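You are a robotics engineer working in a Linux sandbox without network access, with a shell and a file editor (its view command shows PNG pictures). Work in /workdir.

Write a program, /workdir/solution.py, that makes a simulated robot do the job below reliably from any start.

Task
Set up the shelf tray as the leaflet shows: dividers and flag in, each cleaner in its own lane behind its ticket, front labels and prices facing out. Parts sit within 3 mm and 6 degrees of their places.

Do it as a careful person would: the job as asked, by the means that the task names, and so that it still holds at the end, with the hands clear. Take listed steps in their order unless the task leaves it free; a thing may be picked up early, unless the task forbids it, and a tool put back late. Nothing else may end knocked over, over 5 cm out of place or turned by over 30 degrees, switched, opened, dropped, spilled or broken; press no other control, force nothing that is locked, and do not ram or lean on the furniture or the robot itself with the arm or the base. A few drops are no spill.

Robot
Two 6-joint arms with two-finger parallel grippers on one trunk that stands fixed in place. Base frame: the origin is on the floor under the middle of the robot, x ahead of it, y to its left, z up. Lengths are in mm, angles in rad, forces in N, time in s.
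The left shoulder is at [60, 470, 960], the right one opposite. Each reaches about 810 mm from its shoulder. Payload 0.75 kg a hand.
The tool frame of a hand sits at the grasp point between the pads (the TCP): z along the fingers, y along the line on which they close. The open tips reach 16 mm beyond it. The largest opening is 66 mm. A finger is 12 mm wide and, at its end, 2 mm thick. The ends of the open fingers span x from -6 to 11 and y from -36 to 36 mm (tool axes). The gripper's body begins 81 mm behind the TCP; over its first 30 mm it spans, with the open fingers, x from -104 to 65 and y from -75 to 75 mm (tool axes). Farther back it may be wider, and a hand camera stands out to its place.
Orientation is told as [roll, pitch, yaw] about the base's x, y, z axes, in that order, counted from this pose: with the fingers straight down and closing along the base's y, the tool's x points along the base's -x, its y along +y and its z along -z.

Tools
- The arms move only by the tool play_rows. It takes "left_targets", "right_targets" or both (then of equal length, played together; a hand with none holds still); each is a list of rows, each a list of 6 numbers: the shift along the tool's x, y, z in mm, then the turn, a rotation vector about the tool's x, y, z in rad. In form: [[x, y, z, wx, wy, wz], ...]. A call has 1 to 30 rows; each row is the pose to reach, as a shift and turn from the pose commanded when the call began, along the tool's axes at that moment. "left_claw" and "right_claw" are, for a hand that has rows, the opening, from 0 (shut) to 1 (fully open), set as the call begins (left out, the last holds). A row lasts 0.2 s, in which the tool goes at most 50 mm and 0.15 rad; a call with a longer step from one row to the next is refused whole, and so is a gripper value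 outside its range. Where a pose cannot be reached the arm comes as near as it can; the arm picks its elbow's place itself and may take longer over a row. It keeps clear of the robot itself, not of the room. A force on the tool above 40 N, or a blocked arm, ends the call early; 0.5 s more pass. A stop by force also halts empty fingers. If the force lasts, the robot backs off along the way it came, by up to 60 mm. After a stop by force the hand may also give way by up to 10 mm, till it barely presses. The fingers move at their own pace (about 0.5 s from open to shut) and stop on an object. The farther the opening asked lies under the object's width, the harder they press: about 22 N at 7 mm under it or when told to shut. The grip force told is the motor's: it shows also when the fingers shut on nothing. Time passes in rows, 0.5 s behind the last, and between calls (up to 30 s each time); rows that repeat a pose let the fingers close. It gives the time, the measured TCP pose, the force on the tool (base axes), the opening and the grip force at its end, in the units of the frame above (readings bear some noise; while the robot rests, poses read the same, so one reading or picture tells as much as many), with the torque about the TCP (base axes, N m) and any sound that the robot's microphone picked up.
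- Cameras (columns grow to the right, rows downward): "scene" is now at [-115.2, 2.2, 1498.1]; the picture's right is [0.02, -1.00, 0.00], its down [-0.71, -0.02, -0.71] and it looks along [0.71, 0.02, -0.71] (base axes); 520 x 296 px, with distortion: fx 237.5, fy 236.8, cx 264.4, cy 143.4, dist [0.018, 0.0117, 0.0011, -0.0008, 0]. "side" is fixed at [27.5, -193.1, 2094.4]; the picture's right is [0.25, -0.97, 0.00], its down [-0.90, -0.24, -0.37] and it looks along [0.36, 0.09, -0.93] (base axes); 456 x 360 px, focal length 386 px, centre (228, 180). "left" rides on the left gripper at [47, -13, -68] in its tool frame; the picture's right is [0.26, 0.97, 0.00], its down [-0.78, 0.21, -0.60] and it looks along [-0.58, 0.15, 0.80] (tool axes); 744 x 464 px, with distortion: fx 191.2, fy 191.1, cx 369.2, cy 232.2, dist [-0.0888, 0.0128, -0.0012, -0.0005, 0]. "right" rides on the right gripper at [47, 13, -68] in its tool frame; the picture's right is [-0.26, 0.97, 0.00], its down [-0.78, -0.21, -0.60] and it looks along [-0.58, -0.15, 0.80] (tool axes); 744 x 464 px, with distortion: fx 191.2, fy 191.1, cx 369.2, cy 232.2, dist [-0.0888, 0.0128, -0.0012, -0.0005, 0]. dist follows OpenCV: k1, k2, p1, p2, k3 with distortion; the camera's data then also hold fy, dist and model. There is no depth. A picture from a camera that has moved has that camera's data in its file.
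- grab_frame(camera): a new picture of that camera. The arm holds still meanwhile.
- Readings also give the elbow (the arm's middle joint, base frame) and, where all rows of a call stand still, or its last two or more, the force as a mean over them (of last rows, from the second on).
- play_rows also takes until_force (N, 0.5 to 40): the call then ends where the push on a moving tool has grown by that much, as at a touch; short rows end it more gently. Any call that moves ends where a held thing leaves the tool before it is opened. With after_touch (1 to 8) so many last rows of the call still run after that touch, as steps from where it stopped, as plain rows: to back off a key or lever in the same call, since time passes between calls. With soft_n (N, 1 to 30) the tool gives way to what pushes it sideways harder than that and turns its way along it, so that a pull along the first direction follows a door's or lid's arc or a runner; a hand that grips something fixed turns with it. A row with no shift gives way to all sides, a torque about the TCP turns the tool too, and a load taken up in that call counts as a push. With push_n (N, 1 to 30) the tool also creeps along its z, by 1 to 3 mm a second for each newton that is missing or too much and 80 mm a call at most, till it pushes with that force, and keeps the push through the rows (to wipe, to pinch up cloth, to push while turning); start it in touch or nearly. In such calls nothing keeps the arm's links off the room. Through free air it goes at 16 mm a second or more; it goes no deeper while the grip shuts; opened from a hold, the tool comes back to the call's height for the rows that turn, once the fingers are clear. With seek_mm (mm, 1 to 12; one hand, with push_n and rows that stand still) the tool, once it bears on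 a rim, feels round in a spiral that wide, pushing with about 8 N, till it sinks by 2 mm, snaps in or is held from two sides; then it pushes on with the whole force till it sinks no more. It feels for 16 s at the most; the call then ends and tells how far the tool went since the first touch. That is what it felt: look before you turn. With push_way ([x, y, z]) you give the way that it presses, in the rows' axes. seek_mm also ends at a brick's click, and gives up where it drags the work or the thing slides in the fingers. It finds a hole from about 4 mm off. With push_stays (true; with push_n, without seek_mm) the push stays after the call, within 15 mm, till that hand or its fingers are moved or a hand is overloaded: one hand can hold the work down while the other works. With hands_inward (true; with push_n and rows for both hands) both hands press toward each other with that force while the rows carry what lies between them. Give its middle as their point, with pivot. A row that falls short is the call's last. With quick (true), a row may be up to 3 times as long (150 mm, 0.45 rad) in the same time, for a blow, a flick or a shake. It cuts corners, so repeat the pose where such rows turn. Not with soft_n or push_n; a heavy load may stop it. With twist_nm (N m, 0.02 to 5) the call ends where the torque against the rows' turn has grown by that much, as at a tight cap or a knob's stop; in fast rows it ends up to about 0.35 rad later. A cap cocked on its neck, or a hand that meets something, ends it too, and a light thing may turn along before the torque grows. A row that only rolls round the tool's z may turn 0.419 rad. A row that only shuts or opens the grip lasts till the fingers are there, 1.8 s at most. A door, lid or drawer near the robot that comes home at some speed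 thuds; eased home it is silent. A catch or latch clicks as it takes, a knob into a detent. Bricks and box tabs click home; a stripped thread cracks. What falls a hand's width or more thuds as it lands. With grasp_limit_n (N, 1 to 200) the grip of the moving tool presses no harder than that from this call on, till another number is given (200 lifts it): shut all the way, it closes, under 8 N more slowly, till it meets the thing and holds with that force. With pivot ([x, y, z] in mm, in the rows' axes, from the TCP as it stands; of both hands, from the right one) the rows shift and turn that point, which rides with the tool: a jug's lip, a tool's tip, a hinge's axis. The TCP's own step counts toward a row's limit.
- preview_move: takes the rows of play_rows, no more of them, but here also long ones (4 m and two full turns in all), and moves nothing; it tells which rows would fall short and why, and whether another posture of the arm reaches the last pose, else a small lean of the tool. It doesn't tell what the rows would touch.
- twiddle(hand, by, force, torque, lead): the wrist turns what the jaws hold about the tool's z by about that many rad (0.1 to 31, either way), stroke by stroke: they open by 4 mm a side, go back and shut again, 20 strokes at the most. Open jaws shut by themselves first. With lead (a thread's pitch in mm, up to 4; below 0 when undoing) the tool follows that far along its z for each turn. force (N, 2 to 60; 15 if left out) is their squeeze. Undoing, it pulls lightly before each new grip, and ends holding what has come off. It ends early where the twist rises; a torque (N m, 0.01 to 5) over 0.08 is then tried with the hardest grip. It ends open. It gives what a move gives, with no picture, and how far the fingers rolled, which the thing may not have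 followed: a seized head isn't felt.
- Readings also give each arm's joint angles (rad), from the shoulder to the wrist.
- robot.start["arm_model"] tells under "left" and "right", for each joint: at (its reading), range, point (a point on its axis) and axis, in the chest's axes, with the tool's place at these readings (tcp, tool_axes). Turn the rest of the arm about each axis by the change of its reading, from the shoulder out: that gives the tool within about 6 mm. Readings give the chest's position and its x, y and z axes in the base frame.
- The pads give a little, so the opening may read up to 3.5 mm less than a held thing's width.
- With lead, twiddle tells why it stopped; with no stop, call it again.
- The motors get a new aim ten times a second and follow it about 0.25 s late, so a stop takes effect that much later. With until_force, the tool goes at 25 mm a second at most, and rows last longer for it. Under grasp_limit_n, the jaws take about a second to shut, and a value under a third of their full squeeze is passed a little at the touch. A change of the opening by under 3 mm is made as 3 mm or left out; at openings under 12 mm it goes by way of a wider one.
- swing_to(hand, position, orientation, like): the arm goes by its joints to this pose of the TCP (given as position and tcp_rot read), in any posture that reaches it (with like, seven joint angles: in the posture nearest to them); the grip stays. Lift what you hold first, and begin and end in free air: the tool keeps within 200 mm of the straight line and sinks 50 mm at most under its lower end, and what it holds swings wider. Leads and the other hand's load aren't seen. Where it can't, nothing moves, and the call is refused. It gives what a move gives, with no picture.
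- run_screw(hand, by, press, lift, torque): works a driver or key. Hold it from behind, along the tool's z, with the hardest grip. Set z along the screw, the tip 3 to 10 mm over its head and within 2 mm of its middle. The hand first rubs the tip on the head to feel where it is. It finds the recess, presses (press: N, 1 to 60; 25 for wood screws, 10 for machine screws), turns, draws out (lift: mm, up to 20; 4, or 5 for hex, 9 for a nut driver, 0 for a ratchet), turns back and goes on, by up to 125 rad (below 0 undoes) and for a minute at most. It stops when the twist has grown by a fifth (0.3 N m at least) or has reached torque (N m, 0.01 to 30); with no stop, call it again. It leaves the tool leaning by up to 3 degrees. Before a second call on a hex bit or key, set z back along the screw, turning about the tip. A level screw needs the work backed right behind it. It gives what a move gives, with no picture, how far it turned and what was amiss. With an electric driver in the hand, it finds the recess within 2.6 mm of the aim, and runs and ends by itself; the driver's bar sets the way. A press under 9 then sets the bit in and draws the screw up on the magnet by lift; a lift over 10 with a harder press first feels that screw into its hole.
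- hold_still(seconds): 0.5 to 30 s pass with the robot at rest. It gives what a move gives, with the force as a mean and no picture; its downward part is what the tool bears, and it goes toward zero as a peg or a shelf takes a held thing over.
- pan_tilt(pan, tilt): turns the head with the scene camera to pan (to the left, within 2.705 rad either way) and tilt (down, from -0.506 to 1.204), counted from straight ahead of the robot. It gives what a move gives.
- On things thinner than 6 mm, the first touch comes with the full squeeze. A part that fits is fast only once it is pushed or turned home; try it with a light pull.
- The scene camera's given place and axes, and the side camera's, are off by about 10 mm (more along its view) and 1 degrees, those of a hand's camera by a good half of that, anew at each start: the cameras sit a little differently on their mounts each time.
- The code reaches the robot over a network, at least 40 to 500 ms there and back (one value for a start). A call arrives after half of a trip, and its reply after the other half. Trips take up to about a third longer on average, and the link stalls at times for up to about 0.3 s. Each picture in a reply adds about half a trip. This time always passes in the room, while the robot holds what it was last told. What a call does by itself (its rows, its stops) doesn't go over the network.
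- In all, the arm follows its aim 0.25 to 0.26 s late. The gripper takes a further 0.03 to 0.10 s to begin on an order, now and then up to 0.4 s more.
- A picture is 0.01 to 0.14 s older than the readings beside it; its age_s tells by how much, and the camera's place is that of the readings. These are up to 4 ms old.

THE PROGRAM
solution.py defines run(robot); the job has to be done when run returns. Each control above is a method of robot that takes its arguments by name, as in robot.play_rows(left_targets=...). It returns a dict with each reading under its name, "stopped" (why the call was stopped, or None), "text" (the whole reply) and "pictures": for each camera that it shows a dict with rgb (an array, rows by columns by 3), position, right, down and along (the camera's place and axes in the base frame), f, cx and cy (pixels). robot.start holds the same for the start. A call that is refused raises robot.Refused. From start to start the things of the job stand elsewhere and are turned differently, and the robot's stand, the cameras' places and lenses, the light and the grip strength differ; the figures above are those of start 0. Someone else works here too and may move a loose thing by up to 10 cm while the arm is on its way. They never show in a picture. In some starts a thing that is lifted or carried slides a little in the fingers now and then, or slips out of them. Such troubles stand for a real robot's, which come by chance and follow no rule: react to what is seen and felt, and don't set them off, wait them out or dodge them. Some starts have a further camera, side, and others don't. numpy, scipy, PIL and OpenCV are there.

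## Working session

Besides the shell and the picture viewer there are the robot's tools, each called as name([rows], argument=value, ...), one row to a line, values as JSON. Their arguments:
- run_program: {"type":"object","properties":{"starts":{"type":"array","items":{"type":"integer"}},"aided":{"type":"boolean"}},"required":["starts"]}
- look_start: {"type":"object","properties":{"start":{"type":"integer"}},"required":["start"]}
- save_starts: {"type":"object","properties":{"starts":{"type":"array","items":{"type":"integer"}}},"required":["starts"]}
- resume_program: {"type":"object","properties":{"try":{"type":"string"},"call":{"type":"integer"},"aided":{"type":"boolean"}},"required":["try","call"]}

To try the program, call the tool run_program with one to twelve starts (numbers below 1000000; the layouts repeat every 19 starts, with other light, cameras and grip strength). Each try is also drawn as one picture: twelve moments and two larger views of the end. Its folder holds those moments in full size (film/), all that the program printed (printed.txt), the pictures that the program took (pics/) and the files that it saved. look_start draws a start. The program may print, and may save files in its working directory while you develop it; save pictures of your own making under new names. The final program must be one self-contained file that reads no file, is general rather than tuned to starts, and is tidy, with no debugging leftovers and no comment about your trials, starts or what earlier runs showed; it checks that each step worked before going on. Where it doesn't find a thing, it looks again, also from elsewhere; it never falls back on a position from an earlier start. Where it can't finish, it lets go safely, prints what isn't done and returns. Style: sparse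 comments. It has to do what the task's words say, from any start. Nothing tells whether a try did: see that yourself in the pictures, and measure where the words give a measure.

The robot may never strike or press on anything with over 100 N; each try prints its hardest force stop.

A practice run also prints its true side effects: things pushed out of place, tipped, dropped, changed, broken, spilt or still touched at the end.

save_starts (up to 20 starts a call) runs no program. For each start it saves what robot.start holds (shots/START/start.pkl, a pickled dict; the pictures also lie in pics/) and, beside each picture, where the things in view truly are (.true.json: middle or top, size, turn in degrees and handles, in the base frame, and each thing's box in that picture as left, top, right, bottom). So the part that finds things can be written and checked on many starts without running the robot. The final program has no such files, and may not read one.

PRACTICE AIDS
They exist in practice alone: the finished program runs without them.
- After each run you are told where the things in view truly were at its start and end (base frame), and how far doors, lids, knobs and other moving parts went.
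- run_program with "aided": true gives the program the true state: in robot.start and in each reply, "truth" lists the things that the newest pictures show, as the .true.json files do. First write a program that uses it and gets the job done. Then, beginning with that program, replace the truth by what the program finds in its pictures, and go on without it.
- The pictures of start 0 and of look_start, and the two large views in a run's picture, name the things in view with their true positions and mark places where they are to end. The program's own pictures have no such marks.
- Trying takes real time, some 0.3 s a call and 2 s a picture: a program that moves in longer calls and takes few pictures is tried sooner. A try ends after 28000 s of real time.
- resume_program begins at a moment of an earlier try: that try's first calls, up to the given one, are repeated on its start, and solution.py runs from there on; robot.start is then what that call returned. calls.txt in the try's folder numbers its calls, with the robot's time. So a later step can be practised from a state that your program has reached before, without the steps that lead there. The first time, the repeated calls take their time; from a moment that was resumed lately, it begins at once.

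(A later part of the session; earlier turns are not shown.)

```bash
cd /workdir && ls -la . src dev && wc -l src/*.py && cat build.sh
```

```text
.:
total 136
drwxr-xr-x  9 agent agent  4096 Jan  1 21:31 .
drwxr-xr-x 22 root  root   4096 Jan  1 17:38 ..
-rwxr-xr-x  1 agent agent   250 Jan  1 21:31 build.sh
drwxr-xr-x  2 agent agent  4096 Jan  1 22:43 dev
drwxr-xr-x  2 agent agent  4096 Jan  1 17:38 pics
drwxr-xr-x 21 agent agent  4096 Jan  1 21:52 runs
drwxr-xr-x 21 agent agent  4096 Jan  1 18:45 shots
-rw-r--r--  1 agent agent 90115 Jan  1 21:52 solution.py
drwxr-xr-x  2 agent agent  4096 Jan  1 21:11 src
drwxr-xr-x  3 agent agent  4096 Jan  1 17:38 start0
drwxr-xr-x  2 agent agent  4096 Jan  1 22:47 tmp

dev:
total 112
drwxr-xr-x 2 agent agent 4096 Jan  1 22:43 .
drwxr-xr-x 9 agent agent 4096 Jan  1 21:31 ..
-rw-r--r-- 1 agent agent 2892 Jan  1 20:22 ba.py
-rw-r--r-- 1 agent agent 1997 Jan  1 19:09 base0.py
-rw-r--r-- 1 agent agent 2864 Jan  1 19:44 base1.py
-rw-r--r-- 1 agent agent 5708 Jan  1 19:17 eng0.py
-rw-r--r-- 1 agent agent 4141 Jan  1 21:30 fake.py
-rw-r--r-- 1 agent agent 2912 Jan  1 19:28 fing1.py
-rw-r--r-- 1 agent agent 3852 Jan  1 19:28 fing2.py
-rw-r--r-- 1 agent agent 1415 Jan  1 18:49 kin0.py
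-rw-r--r-- 1 agent agent 1430 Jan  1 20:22 lab.py
-rw-r--r-- 1 agent agent 1209 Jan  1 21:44 moves.py
-rw-r--r-- 1 agent agent  803 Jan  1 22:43 pics.py
-rw-r--r-- 1 agent agent 1004 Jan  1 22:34 plot.py
-rw-r--r-- 1 agent agent 3236 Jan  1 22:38 replay.py
-rw-r--r-- 1 agent agent 1736 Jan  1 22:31 score.py
-rw-r--r-- 1 agent agent 3051 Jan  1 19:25 sfm.py
-rw-r--r-- 1 agent agent  653 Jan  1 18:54 show.py
-rwxr-xr-x 1 agent agent  243 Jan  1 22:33 t.sh
-rw-r--r-- 1 agent agent 5994 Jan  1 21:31 trace.py
-rw-r--r-- 1 agent agent 2318 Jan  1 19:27 tray_ba.py
-rw-r--r-- 1 agent agent 2332 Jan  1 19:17 tray_ba2.py
-rw-r--r-- 1 agent agent 2516 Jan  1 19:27 tray_ba3.py
-rw-r--r-- 1 agent agent 1008 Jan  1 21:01 w.py
-rw-r--r-- 1 agent agent  618 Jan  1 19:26 zoom.py

src:
total 116
drwxr-xr-x 2 agent agent  4096 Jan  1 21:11 .
drwxr-xr-x 9 agent agent  4096 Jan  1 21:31 ..
-rw-r--r-- 1 agent agent  4387 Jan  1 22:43 a_geom.py
-rw-r--r-- 1 agent agent  5376 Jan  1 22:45 b_solid.py
-rw-r--r-- 1 agent agent  7827 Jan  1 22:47 c_models.py
-rw-r--r-- 1 agent agent  2972 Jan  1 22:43 d_filter.py
-rw-r--r-- 1 agent agent 12300 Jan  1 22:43 e_vision.py
-rw-r--r-- 1 agent agent  5293 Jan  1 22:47 f_search.py
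-rw-r--r-- 1 agent agent 12559 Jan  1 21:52 g_arm.py
-rw-r--r-- 1 agent agent 10762 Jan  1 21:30 h_world.py
-rw-r--r-- 1 agent agent  6896 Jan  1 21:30 i_plan.py
-rw-r--r-- 1 agent agent 17313 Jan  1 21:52 j_job.py
  142 src/a_geom.py
  111 src/b_solid.py
  123 src/c_models.py
   87 src/d_filter.py
  245 src/e_vision.py
   91 src/f_search.py
  241 src/g_arm.py
  197 src/h_world.py
  115 src/i_plan.py
  349 src/j_job.py
 1701 total
#!/bin/bash
# build.sh [final | extra.py ...]
cd /workdir; cat src/[a-z]_*.py > solution.py
if [ "$1" != final ]; then cat dev/trace.py "$@" >> solution.py; fi
python3 -c "compile(open('/workdir/solution.py').read(),'s','exec')" && wc -l solution.py
```

```bash
cd /workdir && cat src/a_*.py src/b_*.py src/c_*.py
```

```text
"""Sets up the shelf tray: dividers, tickets, flag, then the back and the front row of cleaners.

All poses live in one Kalman filter, together with the errors of the arms and camera mounts. Pictures feed it
through edge fits of solid models; the free hand watches while the other one sets a thing down.
"""
import collections
import contextlib
import itertools

import cv2
import numpy as np
from scipy.ndimage import gaussian_filter, gaussian_filter1d, maximum_filter1d
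from scipy.spatial import ConvexHull

rad = np.radians
UP = np.array([0., 0., 1.])
RNG = np.random.default_rng(1)


# ---------------------------------------------------------------- geometry

def rot(v):
    return cv2.Rodrigues(np.asarray(v, float))[0]


def rotvec(R):
    w = np.array([R[2, 1] - R[1, 2], R[0, 2] - R[2, 0], R[1, 0] - R[0, 1]]) / 2
    s, c = np.linalg.norm(w), (np.trace(R) - 1) / 2
    if s < 1e-6:
        return w if c > 0 else cv2.Rodrigues(np.ascontiguousarray(R))[0].ravel()
    return w * np.arctan2(s, c) / s


def turn(axis, angle):
    i, j = (axis + 1) % 3, (axis + 2) % 3
    R = np.zeros(np.shape(angle) + (3, 3))
    R[..., axis, axis] = 1
    R[..., i, i] = R[..., j, j] = np.cos(angle)
    R[..., j, i] = np.sin(angle)
    R[..., i, j] = -np.sin(angle)
    return R


def frame(p=(0, 0, 0), R=np.eye(3)):
    T = np.zeros(np.broadcast_shapes(np.shape(p)[:-1], R.shape[:-2]) + (4, 4))
    T[..., :3, :3], T[..., :3, 3], T[..., 3, 3] = R, p, 1
    return T


def inv(T):
    return np.linalg.inv(T)


def put(T, P):
    P = np.asarray(P, float)
    return P @ np.swapaxes(T[..., :3, :3], -1, -2) + (T[..., :3, 3] if P.ndim == 1 else T[..., None, :3, 3])


def shifted(T, d):
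    return frame(T[..., :3, 3] + d, T[..., :3, :3])


def step(x):
    return frame(x[:3], rot(x[3:]))


def unstep(T):
    return np.r_[T[:3, 3], rotvec(T[:3, :3])]


def adjoint(T):
    R = T[:3, :3]
    return np.block([[R, np.cross(T[:3, 3], R.T).T], [np.zeros((3, 3)), R]])


def norm(v):
    return np.linalg.norm(v, axis=-1)


def unit(v):
    return v / np.maximum(norm(v), 1e-12)[..., None]


def wrap(a):
    return (a + np.pi) % (2 * np.pi) - np.pi


def heading(T):
    return np.arctan2(T[1, 0] - T[0, 1], T[0, 0] + T[1, 1])


def lean(T):
    return np.arccos(np.clip(T[2, 2], -1, 1))


def upright(x, y, z, yaw=0.):
    return frame((x, y, z), turn(2, yaw))


def spread(mm, deg):
    return np.r_[np.broadcast_to(mm, 3), rad(np.broadcast_to(deg, 3))]


# ---------------------------------------------------------------- arm kinematics

SHOULDER = {'left': np.array([60., 470, 960]), 'right': np.array([60., -470, 960])}
AXES = (2, 1, 1, 2, 1, 2)
LINKS = np.array([[0, 0, 0], [59.55, 0, 300], [0, 0, 300], [0, 0, 0], [0, 0, 0], [0, 0, 199.8]])
Q_LOW, Q_HIGH = np.array([-2.6, -1.5, .40, -2.7, -1.75, -2.95]), np.array([2.6, 1.15, 2.8, 2.7, 2.12, 2.95])
DOWN = np.diag([-1., 1, -1])


def chain(side, q):
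    """Frames at the six joints, then the tool."""
    T, out = frame(SHOULDER[side]), []
    for k, (axis, link) in enumerate(zip(AXES, LINKS)):
        T = T @ frame(R=turn(axis, q[..., k]))
        out.append(T)
        T = T @ frame(link)
    return out + [T]


def joints(side, T, bow):
    """Joint angles for tool poses, with the wrist bent down (bow 1) or up (bow -1); NaN beyond reach."""
    w = T[..., :3, 3] - T[..., :3, 2] * LINKS[5, 2] - SHOULDER[side]
    upper, fore, crank = norm(LINKS[1]), LINKS[2, 2], np.arctan2(LINKS[1, 0], LINKS[1, 2])
    c = (norm(w) ** 2 - upper ** 2 - fore ** 2) / (2 * upper * fore)
    bend = np.arccos(np.where(np.abs(c) <= 1, c, np.nan))
    yaw = np.arctan2(w[..., 1], w[..., 0])
    rise = np.arctan2(norm(w[..., :2]), w[..., 2]) - np.arctan2(fore * np.sin(bend), upper + fore * np.cos(bend))
    M = turn(1, -rise - bend) @ turn(2, -yaw) @ T[..., :3, :3]
    return np.stack([yaw, rise - crank, bend + crank, np.arctan2(bow * M[..., 1, 2], bow * M[..., 0, 2]),
                     bow * np.arccos(np.clip(M[..., 2, 2], -1, 1)), np.arctan2(bow * M[..., 2, 1], -bow * M[..., 2, 0])], -1)


def slack(q, straight=.2):
    """Distance to the nearest joint limit or to a nearly straight wrist; negative beyond."""
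    return np.nan_to_num(np.minimum(np.minimum(q - Q_LOW, Q_HIGH - q).min(-1), np.abs(q[..., 4]) - straight), nan=-1)


def attitude(azimuth, tilt, roll=0.):
    return turn(2, azimuth) @ turn(1, -tilt) @ DOWN @ turn(2, roll)


# ---------------------------------------------------------------- solids

class Shape:
    """Union of convex pieces, each given as (corner points, colour)."""

    def __init__(self, pieces):
        self.hulls = [np.asarray(p, float) for p, _ in pieces]
        self.corners = np.vstack(self.hulls)
        self.colours = np.array([c for _, c in pieces], float)
        self.low, self.high = self.corners.min(0), self.corners.max(0)
        self.middle, self.radius = (self.low + self.high) / 2, norm(self.high - self.low) / 2
        self.pieces, ends, faces, owner, first = [], [], [], [], 0
        for n, (points, _) in enumerate(pieces):
            hull = ConvexHull(points)
            E = hull.equations
            i, k = np.nonzero(hull.neighbors > np.arange(len(E))[:, None])
            j = hull.neighbors[i, k]
            bent = (E[i, :3] * E[j, :3]).sum(1) < 1 - 1e-7
            i, j, k = i[bent], j[bent], k[bent]
            ends.append(first + np.c_[hull.simplices[i, (k + 1) % 3], hull.simplices[i, (k + 2) % 3]])
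            faces.append(np.stack([E[i], E[j]], 1))
            owner.append(np.full(len(i), n))
            self.pieces.append((np.unique(E.round(5), axis=0), hull.min_bound, hull.max_bound))
            first += len(points)
        self.ends, self.faces, self.owner = np.vstack(ends), np.vstack(faces), np.concatenate(owner)

    def outline(self, eye):
        """Edges on the outline of a piece as seen from eye, with their outward directions."""
        front = self.faces[..., :3] @ eye + self.faces[..., 3] > 0
        k = np.flatnonzero(front[:, 0] != front[:, 1])
        A, B = self.corners[self.ends[k, 0]], self.corners[self.ends[k, 1]]
        out = unit(np.cross(A - eye, B - A))
        return k, A, B, out * np.sign((out * self.faces[k, :, :3].sum(1)).sum(1))[:, None]

    def cast(self, eye, rays):
        """Distance to the first hit of each ray, and the piece that it hits."""
        depth, hit = np.full(len(rays), np.inf), np.full(len(rays), -1)
        slope = 1 / np.where(np.abs(rays) < 1e-9, 1e-9, rays)

        def through(low, high, i):
            a, b = (low - eye) * slope[i], (high - eye) * slope[i]
            return i[np.maximum(a, b).min(1) > np.maximum(np.minimum(a, b).max(1), 0)]

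        near = through(self.low, self.high, np.arange(len(rays)))
        for n, (planes, low, high) in enumerate(self.pieces if len(near) else ()):
            i = through(low, high, near)
            if len(i):
                along = rays[i] @ planes[:, :3].T
                t = -(planes[:, :3] @ eye + planes[:, 3]) / np.where(along == 0, 1e-12, along)
                enter = np.where(along < 0, t, 0).max(1)
                ok = (enter < np.where(along >= 0, t, np.inf).min(1)) & (enter < depth[i])
                depth[i[ok]], hit[i[ok]] = enter[ok], n
        return depth, hit

    def distance(self, P, most):
        """Lower bound on the distance of each point, capped at most."""
        d = np.full(len(P), float(most))
        near = np.flatnonzero(((P > self.low - most) & (P < self.high + most)).all(1))
        Q = P[near]
        for planes, low, high in self.pieces if len(near) else ():
            boxed = norm(np.maximum(np.maximum(low - Q, Q - high), 0))
            i = np.flatnonzero(boxed < most)
            inside = (Q[i] @ planes[:, :3].T + planes[:, 3]).max(1)
            d[near[i]] = np.minimum(d[near[i]], np.where(boxed[i] > 0, np.maximum(inside, boxed[i]), inside))
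        return d

    def skin(self, pitch):
        """Points spread over the surface."""
        found = []
        for V in self.hulls:
            for a, b, c in V[ConvexHull(V).simplices]:
                m = int(max(norm(a - b), norm(b - c), norm(c - a)) / pitch * 2) + 1
                s, t = np.triu_indices(m + 1)
                found.append(a + np.outer(s, b - a) / m + np.outer(m - t, c - a) / m)
        P = np.vstack(found)
        P = P[np.argsort(-norm(P - self.middle))]
        return P[np.unique(np.floor(P / pitch), axis=0, return_index=True)[1]]


def box(x, y, z, colour):
    return np.array(list(itertools.product(x, y, z)), float), colour


def ring(z, depth, width, y, power, n=32):
    a = np.arange(n) * 2 * np.pi / n
    c, s = np.cos(a), np.sin(a)
    r = (np.abs(c) ** power + np.abs(s) ** power) ** (-1 / power)
    return np.c_[depth * r * c, y + width * r * s, np.full(n, z)]


def loft(rows, colour):
    rings = [ring(*row) for row in rows]
    return [(np.vstack(pair), colour) for pair in zip(rings, rings[1:])]


def surface(rows, angle, z):
    """Points of a loft at some bearings and heights."""
    depth, width, y, power = (np.interp(z, [row[0] for row in rows], [row[k] for row in rows]) for k in (1, 2, 3, 4))
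    c, s = np.cos(angle), np.sin(angle)
    r = (np.abs(c) ** power + np.abs(s) ** power) ** (-1 / power)
    return np.stack(np.broadcast_arrays(depth * r * c, y + width * r * s, z), -1)


def sticker(rows, side, y, z, colour):
    """A label on the front (side -1) or the back (side 1) of a loft."""
    Y, Z = (a.ravel() for a in np.meshgrid(np.linspace(*y, 7), z))
    depth, width, mid, power = (np.interp(Z, [row[0] for row in rows], [row[k] for row in rows]) for k in (1, 2, 3, 4))
    X = max(row[1] for row in rows if row[0] > z[0] - 12) * (1 - np.abs((Y - mid) / width) ** power) ** (1 / power)
    return np.c_[side * (X + .3), Y, Z], colour


# ---------------------------------------------------------------- the things (x ahead, y left, origin under the middle)

TABLE_Z = 876.
TABLE, GREY, PALE, SLATE, SHADE = (65, 72, 82), (120, 125, 128), (185, 188, 190), (80, 90, 102), (30, 33, 38)
WHITE, BLACK, CARD, TAN, UNSEEN = (145, 147, 146), (36, 36, 38), (135, 100, 70), (142, 126, 100), (np.nan,) * 3
SLOTS, LANES = (79.2, 7.2, -95.), (121.3, 43.2, -43.7, -129.)
POCKET_X, SOCKET_X, FLOOR_Z, FRONT_Z, BACK_Z, SOCKET_Z = -80.6, 82., 12., 28., 40., 47.7
DIVIDER_SEATS, TICKET_SEATS = [(-50, y) for y in (-118, -158, -198)], [(x, y) for x in (-60, -105) for y in (10, -61)]


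def tray_pieces():
    pieces = [box((-90.6, 90.6), (-167.1, 167.1), (3.5, FLOOR_Z), GREY),
              box((-74, -61.8), (-161.6, 161.6), (FLOOR_Z, FRONT_Z + .3), SLATE),
              box((62.6, 74.2), (-161.6, 161.6), (FLOOR_Z, BACK_Z), SLATE),
              box((SOCKET_X - 5.8, SOCKET_X + 5.8), (-9.4, 9.4), (FLOOR_Z, SOCKET_Z), SLATE),
              box((SOCKET_X - 3, SOCKET_X + 2.2), (-6.6, 6.6), (40, SOCKET_Z + .1), SHADE)]
    for s in (-1, 1):
        pieces += [box((-74.3, 74.3), (161.6 * s, 165.4 * s), (FLOOR_Z, 56.8), GREY),
                   box((-74.3, 74.3), (161.6 * s, 165.4 * s), (56.8, 57), PALE)]
    for y in LANES:
        pieces += [box((-85.5, -74), (y - 32.9, y + 32.9), (FLOOR_Z, FRONT_Z - .4), SLATE),
                   box((POCKET_X - 2.7, POCKET_X + 2.5), (y - 30.5, y + 30.5), (20, FRONT_Z - .3), SHADE)]
    for y in SLOTS:
        pieces += [box((-71.5, -61.7), (y - 2.7, y + 2.7), (FLOOR_Z, FRONT_Z + .4), SHADE),
                   box((62.5, 70.5), (y - 2.7, y + 2.7), (FLOOR_Z, BACK_Z + .1), SHADE)]
    return pieces


def holder_pieces():
    return ([box((-123.6, 25), (-218, 46.4), (0, 8), BLACK), box((-5, 5), (-9.5, 9.5), (8, 41), BLACK)]
            + [box((x - 73.3, x + 73.3), (y - 4.2, y + 4.2), (8, 25.5), BLACK) for x, y in DIVIDER_SEATS]
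            + [box((x - 4.2, x + 4.2), (y - 33, y + 33), (8, 24.5), BLACK) for x, y in TICKET_SEATS])


def carton_pieces():
    return ([box((-89.7, 89.7), (-174.7, 174.7), (0, 4), (85, 62, 45))]
            + [box((s * 89.7, s * 87), (-174.7, 174.7), (0, 36), CARD) for s in (-1, 1)]
            + [box((-89.7, 89.7), (s * 174.7, s * 172), (0, 36), CARD) for s in (-1, 1)])


def divider_pieces():
    rims = [((-71, 71), (64.8, 65)), ((-71, -70.8), (0, 64.8)), ((70.8, 71), (0, 64.8))]
    return [box((-70.8, 70.8), (-2, 2), (0, 64.8), WHITE)] + [box(x, (-2, 2), z, PALE) for x, z in rims]


def ticket_pieces(colour):
    return [box((-2, 2), (-30, 30), (0, 50), colour), box((-2.2, -2), (-27.2, 27.2), (20.7, 45.4), (170, 170, 165))]


def flag_pieces():
    return [box((-3, 3), (-6.3, 6.3), (0, 179), (175, 177, 176)), box((-2, 2), (-44, 44), (179, 235), (190, 40, 35))]


def spout(ends):
    """A cone between two rings, each given as height, y, radius and its tilt toward -y."""
    return np.vstack([ring(0, r, r, 0, 2, 16) @ turn(0, rad(tilt)).T + (0, y, z) for z, y, r, tilt in ends]), TAN


def bottle_pieces(kind):
    rows, (low, high, wide, narrow, y) = kind['rows'], kind['cap']
    body, cap, label = kind['colours']
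    pieces = loft(rows, body) + loft([(low, wide, wide, y, 2), (high, narrow, narrow, y, 2)], cap)
    return pieces + [sticker(rows, side, *place, label) for side, place in zip((-1, 1), kind['labels'])] + kind['more']


# rows: height, half depth, half width, y of the middle, squareness; cap: from, to, radii, y; places: back, front
CLEANERS = {
    'toilet cleaner': dict(
        rows=[(0, 13.3, 27.4, 0, 3.3), (5, 18.1, 31.1, 0, 3.2), (40, 18.2, 32.8, -.1, 3.7), (86.3, 16.3, 32.8, 1.2, 3.5),
              (94.6, 16.8, 29.7, 4.4, 3), (115.5, 14.3, 18.2, 16.7, 2.5), (128.1, 12.1, 11.9, 17.8, 2.1)],
        cap=(128.8, 139.4, 12.4, 11.6, 16.5), labels=[((-15.2, 27.8), (11.9, 94)), ((-14.9, 27.4), (12.5, 91))],
        colours=[(28, 55, 59), TAN, (76, 102, 80)], places=(21, -34),
        more=[spout([(139.4, 16.5, 9.8, 0), (147.1, 11.5, 6.9, 35)]), spout([(147.1, 11.5, 4.4, 35), (156, 5.3, 3.4, 35)])]),
    'bathroom cleaner': dict(
        rows=[(0, 12, 22.7, 0, 3.4), (5, 16.3, 27, 0, 3.2), (20, 16.6, 26.8, 0, 2.9), (68.7, 16.3, 24.3, 0, 3),
              (120.1, 16.5, 26.5, 0, 3.4), (140.7, 16.5, 27.1, 0, 2.9), (148.1, 15.2, 21.5, 0, 2.4), (153.5, 11.6, 11.6, 0, 2)],
        cap=(154.2, 178.8, 13.2, 11.7, 0), labels=[((-19.1, 19.3), (29.9, 119.2)), ((-18.4, 19.4), (31.1, 117.2))],
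        colours=[(185, 125, 18), (78, 50, 42), (145, 162, 80)], places=(20.5, -34.5), more=[]),
    'floor cleaner': dict(
        rows=[(0, 14.8, 32.6, 0, 4.2), (6, 20.1, 37.9, 0, 4), (20, 21.5, 43, -.2, 4.1), (139.2, 21.2, 42.8, -.1, 4.3),
              (153.5, 19.8, 36.4, 2.7, 3.5), (161.3, 16.8, 26.1, 4.3, 2.4), (165.6, 12, 12.6, 3.7, 2.1)],
        cap=(166.4, 185.9, 11.8, 11, 3.7), labels=[((-12.2, 36), (22.7, 124.1)), ((-11.7, 35.2), (25.1, 122.2))],
        colours=[(155, 146, 188), (70, 105, 38), (165, 162, 135)], places=(24, -33), more=[]),
    'bleach': dict(
        rows=[(z, r, r, 0, 2) for z, r in ((0, 18.9), (3, 23.4), (9, 25.7), (69.9, 26.1), (74, 25.3), (80.4, 22.3), (84.2, 21.1),
                                           (99.6, 25.7), (116.5, 24.6), (125.3, 20.7), (132.2, 15.4), (137.2, 9.7))],
        cap=(137.9, 151.9, 11, 10.5, 0), labels=[], colours=[(125, 168, 145), (38, 38, 42), None], places=(30.5, -30),
        more=loft([(z, 26.3, 26.3, 0, 2) for z in (18.2, 62.3)], (160, 157, 145)))}
# Label artwork: half of the bearings that it spans, heights, ground colour, marks (bearings, heights, colour)
PRINT = {
    'toilet cleaner': (60, (12, 92), (11, 40, 46), [
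        (132, 206, 10, 93, (62, 85, 64)), (144, 198, 68, 87, (102, 107, 90)), (142, 198, 34, 50, (33, 53, 44)),
        (132, 206, 22, 33, (57, 46, 34)), (336, 406, 11, 91, (70, 87, 70)), (345, 397, 22, 40, (108, 107, 109))]),
    'bathroom cleaner': (33, (34, 116), (130, 137, 66), [
        (158, 203, 91, 112, (188, 164, 85)), (145, 214, 67, 82, (102, 102, 51)), (152, 208, 41, 48, (110, 112, 56)),
        (338, 384, 109, 114, (109, 109, 58)), (330, 392, 43, 62, (159, 157, 151)), (328, 392, 33, 41, (110, 111, 54))]),
    'floor cleaner': (50, (26, 122), (148, 138, 160), [
        (136, 196, 24, 124, (155, 148, 128)), (144, 188, 97, 119, (119, 107, 102)), (152, 180, 55, 80, (101, 115, 66)),
        (199, 221, 46, 118, (75, 70, 80)), (320, 344, 46, 118, (75, 70, 80)), (346, 404, 25, 122, (148, 141, 125))]),
    'bleach': (90, (19, 61), (148, 142, 132), [
        (0, 360, 20, 21.5, (70, 75, 62)), (0, 360, 57.5, 59, (70, 75, 62)), (136, 224, 44.5, 50.5, (80, 87, 72)),
        (151, 208, 32, 38, (120, 103, 76)), (165, 194, 24.5, 27.5, (100, 104, 90)), (274, 307, 24, 54, (126, 123, 112)),
        (318, 352, 36, 45, (98, 101, 91)), (368, 421, 27, 52, (152, 148, 152)), (372, 414, 33, 48, (88, 87, 90)),
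        (72, 128, 24, 42, (129, 126, 116)), (75, 125, 48, 52, (96, 99, 87))])}
TICKETS = {'teal': (20, 85, 90), 'yellow': (215, 160, 25), 'purple': (135, 100, 195), 'green': (110, 185, 130)}


def finger_pieces(s):
    def section(z, x, y):
        return box(x, (y[0] * s, y[1] * s), (z,), None)[0]

    tip = [section(16, (-1.2, 8.2), (0, 2)), section(-27, (17.1,), (3.4, 19.8)), section(-47, (-23.7,), (6.1, 20))]
    root = [section(-25, (-12, 16.8), (5, 19)), section(-41, (-17, 22), (6.5, 32)),
            section(-53, (-24, 22), (6.5, 33)), section(-76, (-20, 22), (7, 28))]
    return [(np.vstack(tip), BLACK), (np.vstack(root), UNSEEN)]


def hand_pieces():
    return [box((-30, 30), (-75, 75), (-111, -78), UNSEEN), box((-104, -20), (-25, 25), (-135, -81), UNSEEN),
            box((20, 65), (-30, 30), (-111, -81), UNSEEN), box((35, 60), (-26, 26), (-81, -60), UNSEEN),
            box((-32, 32), (-35, 35), (-200, -111), UNSEEN)]
```

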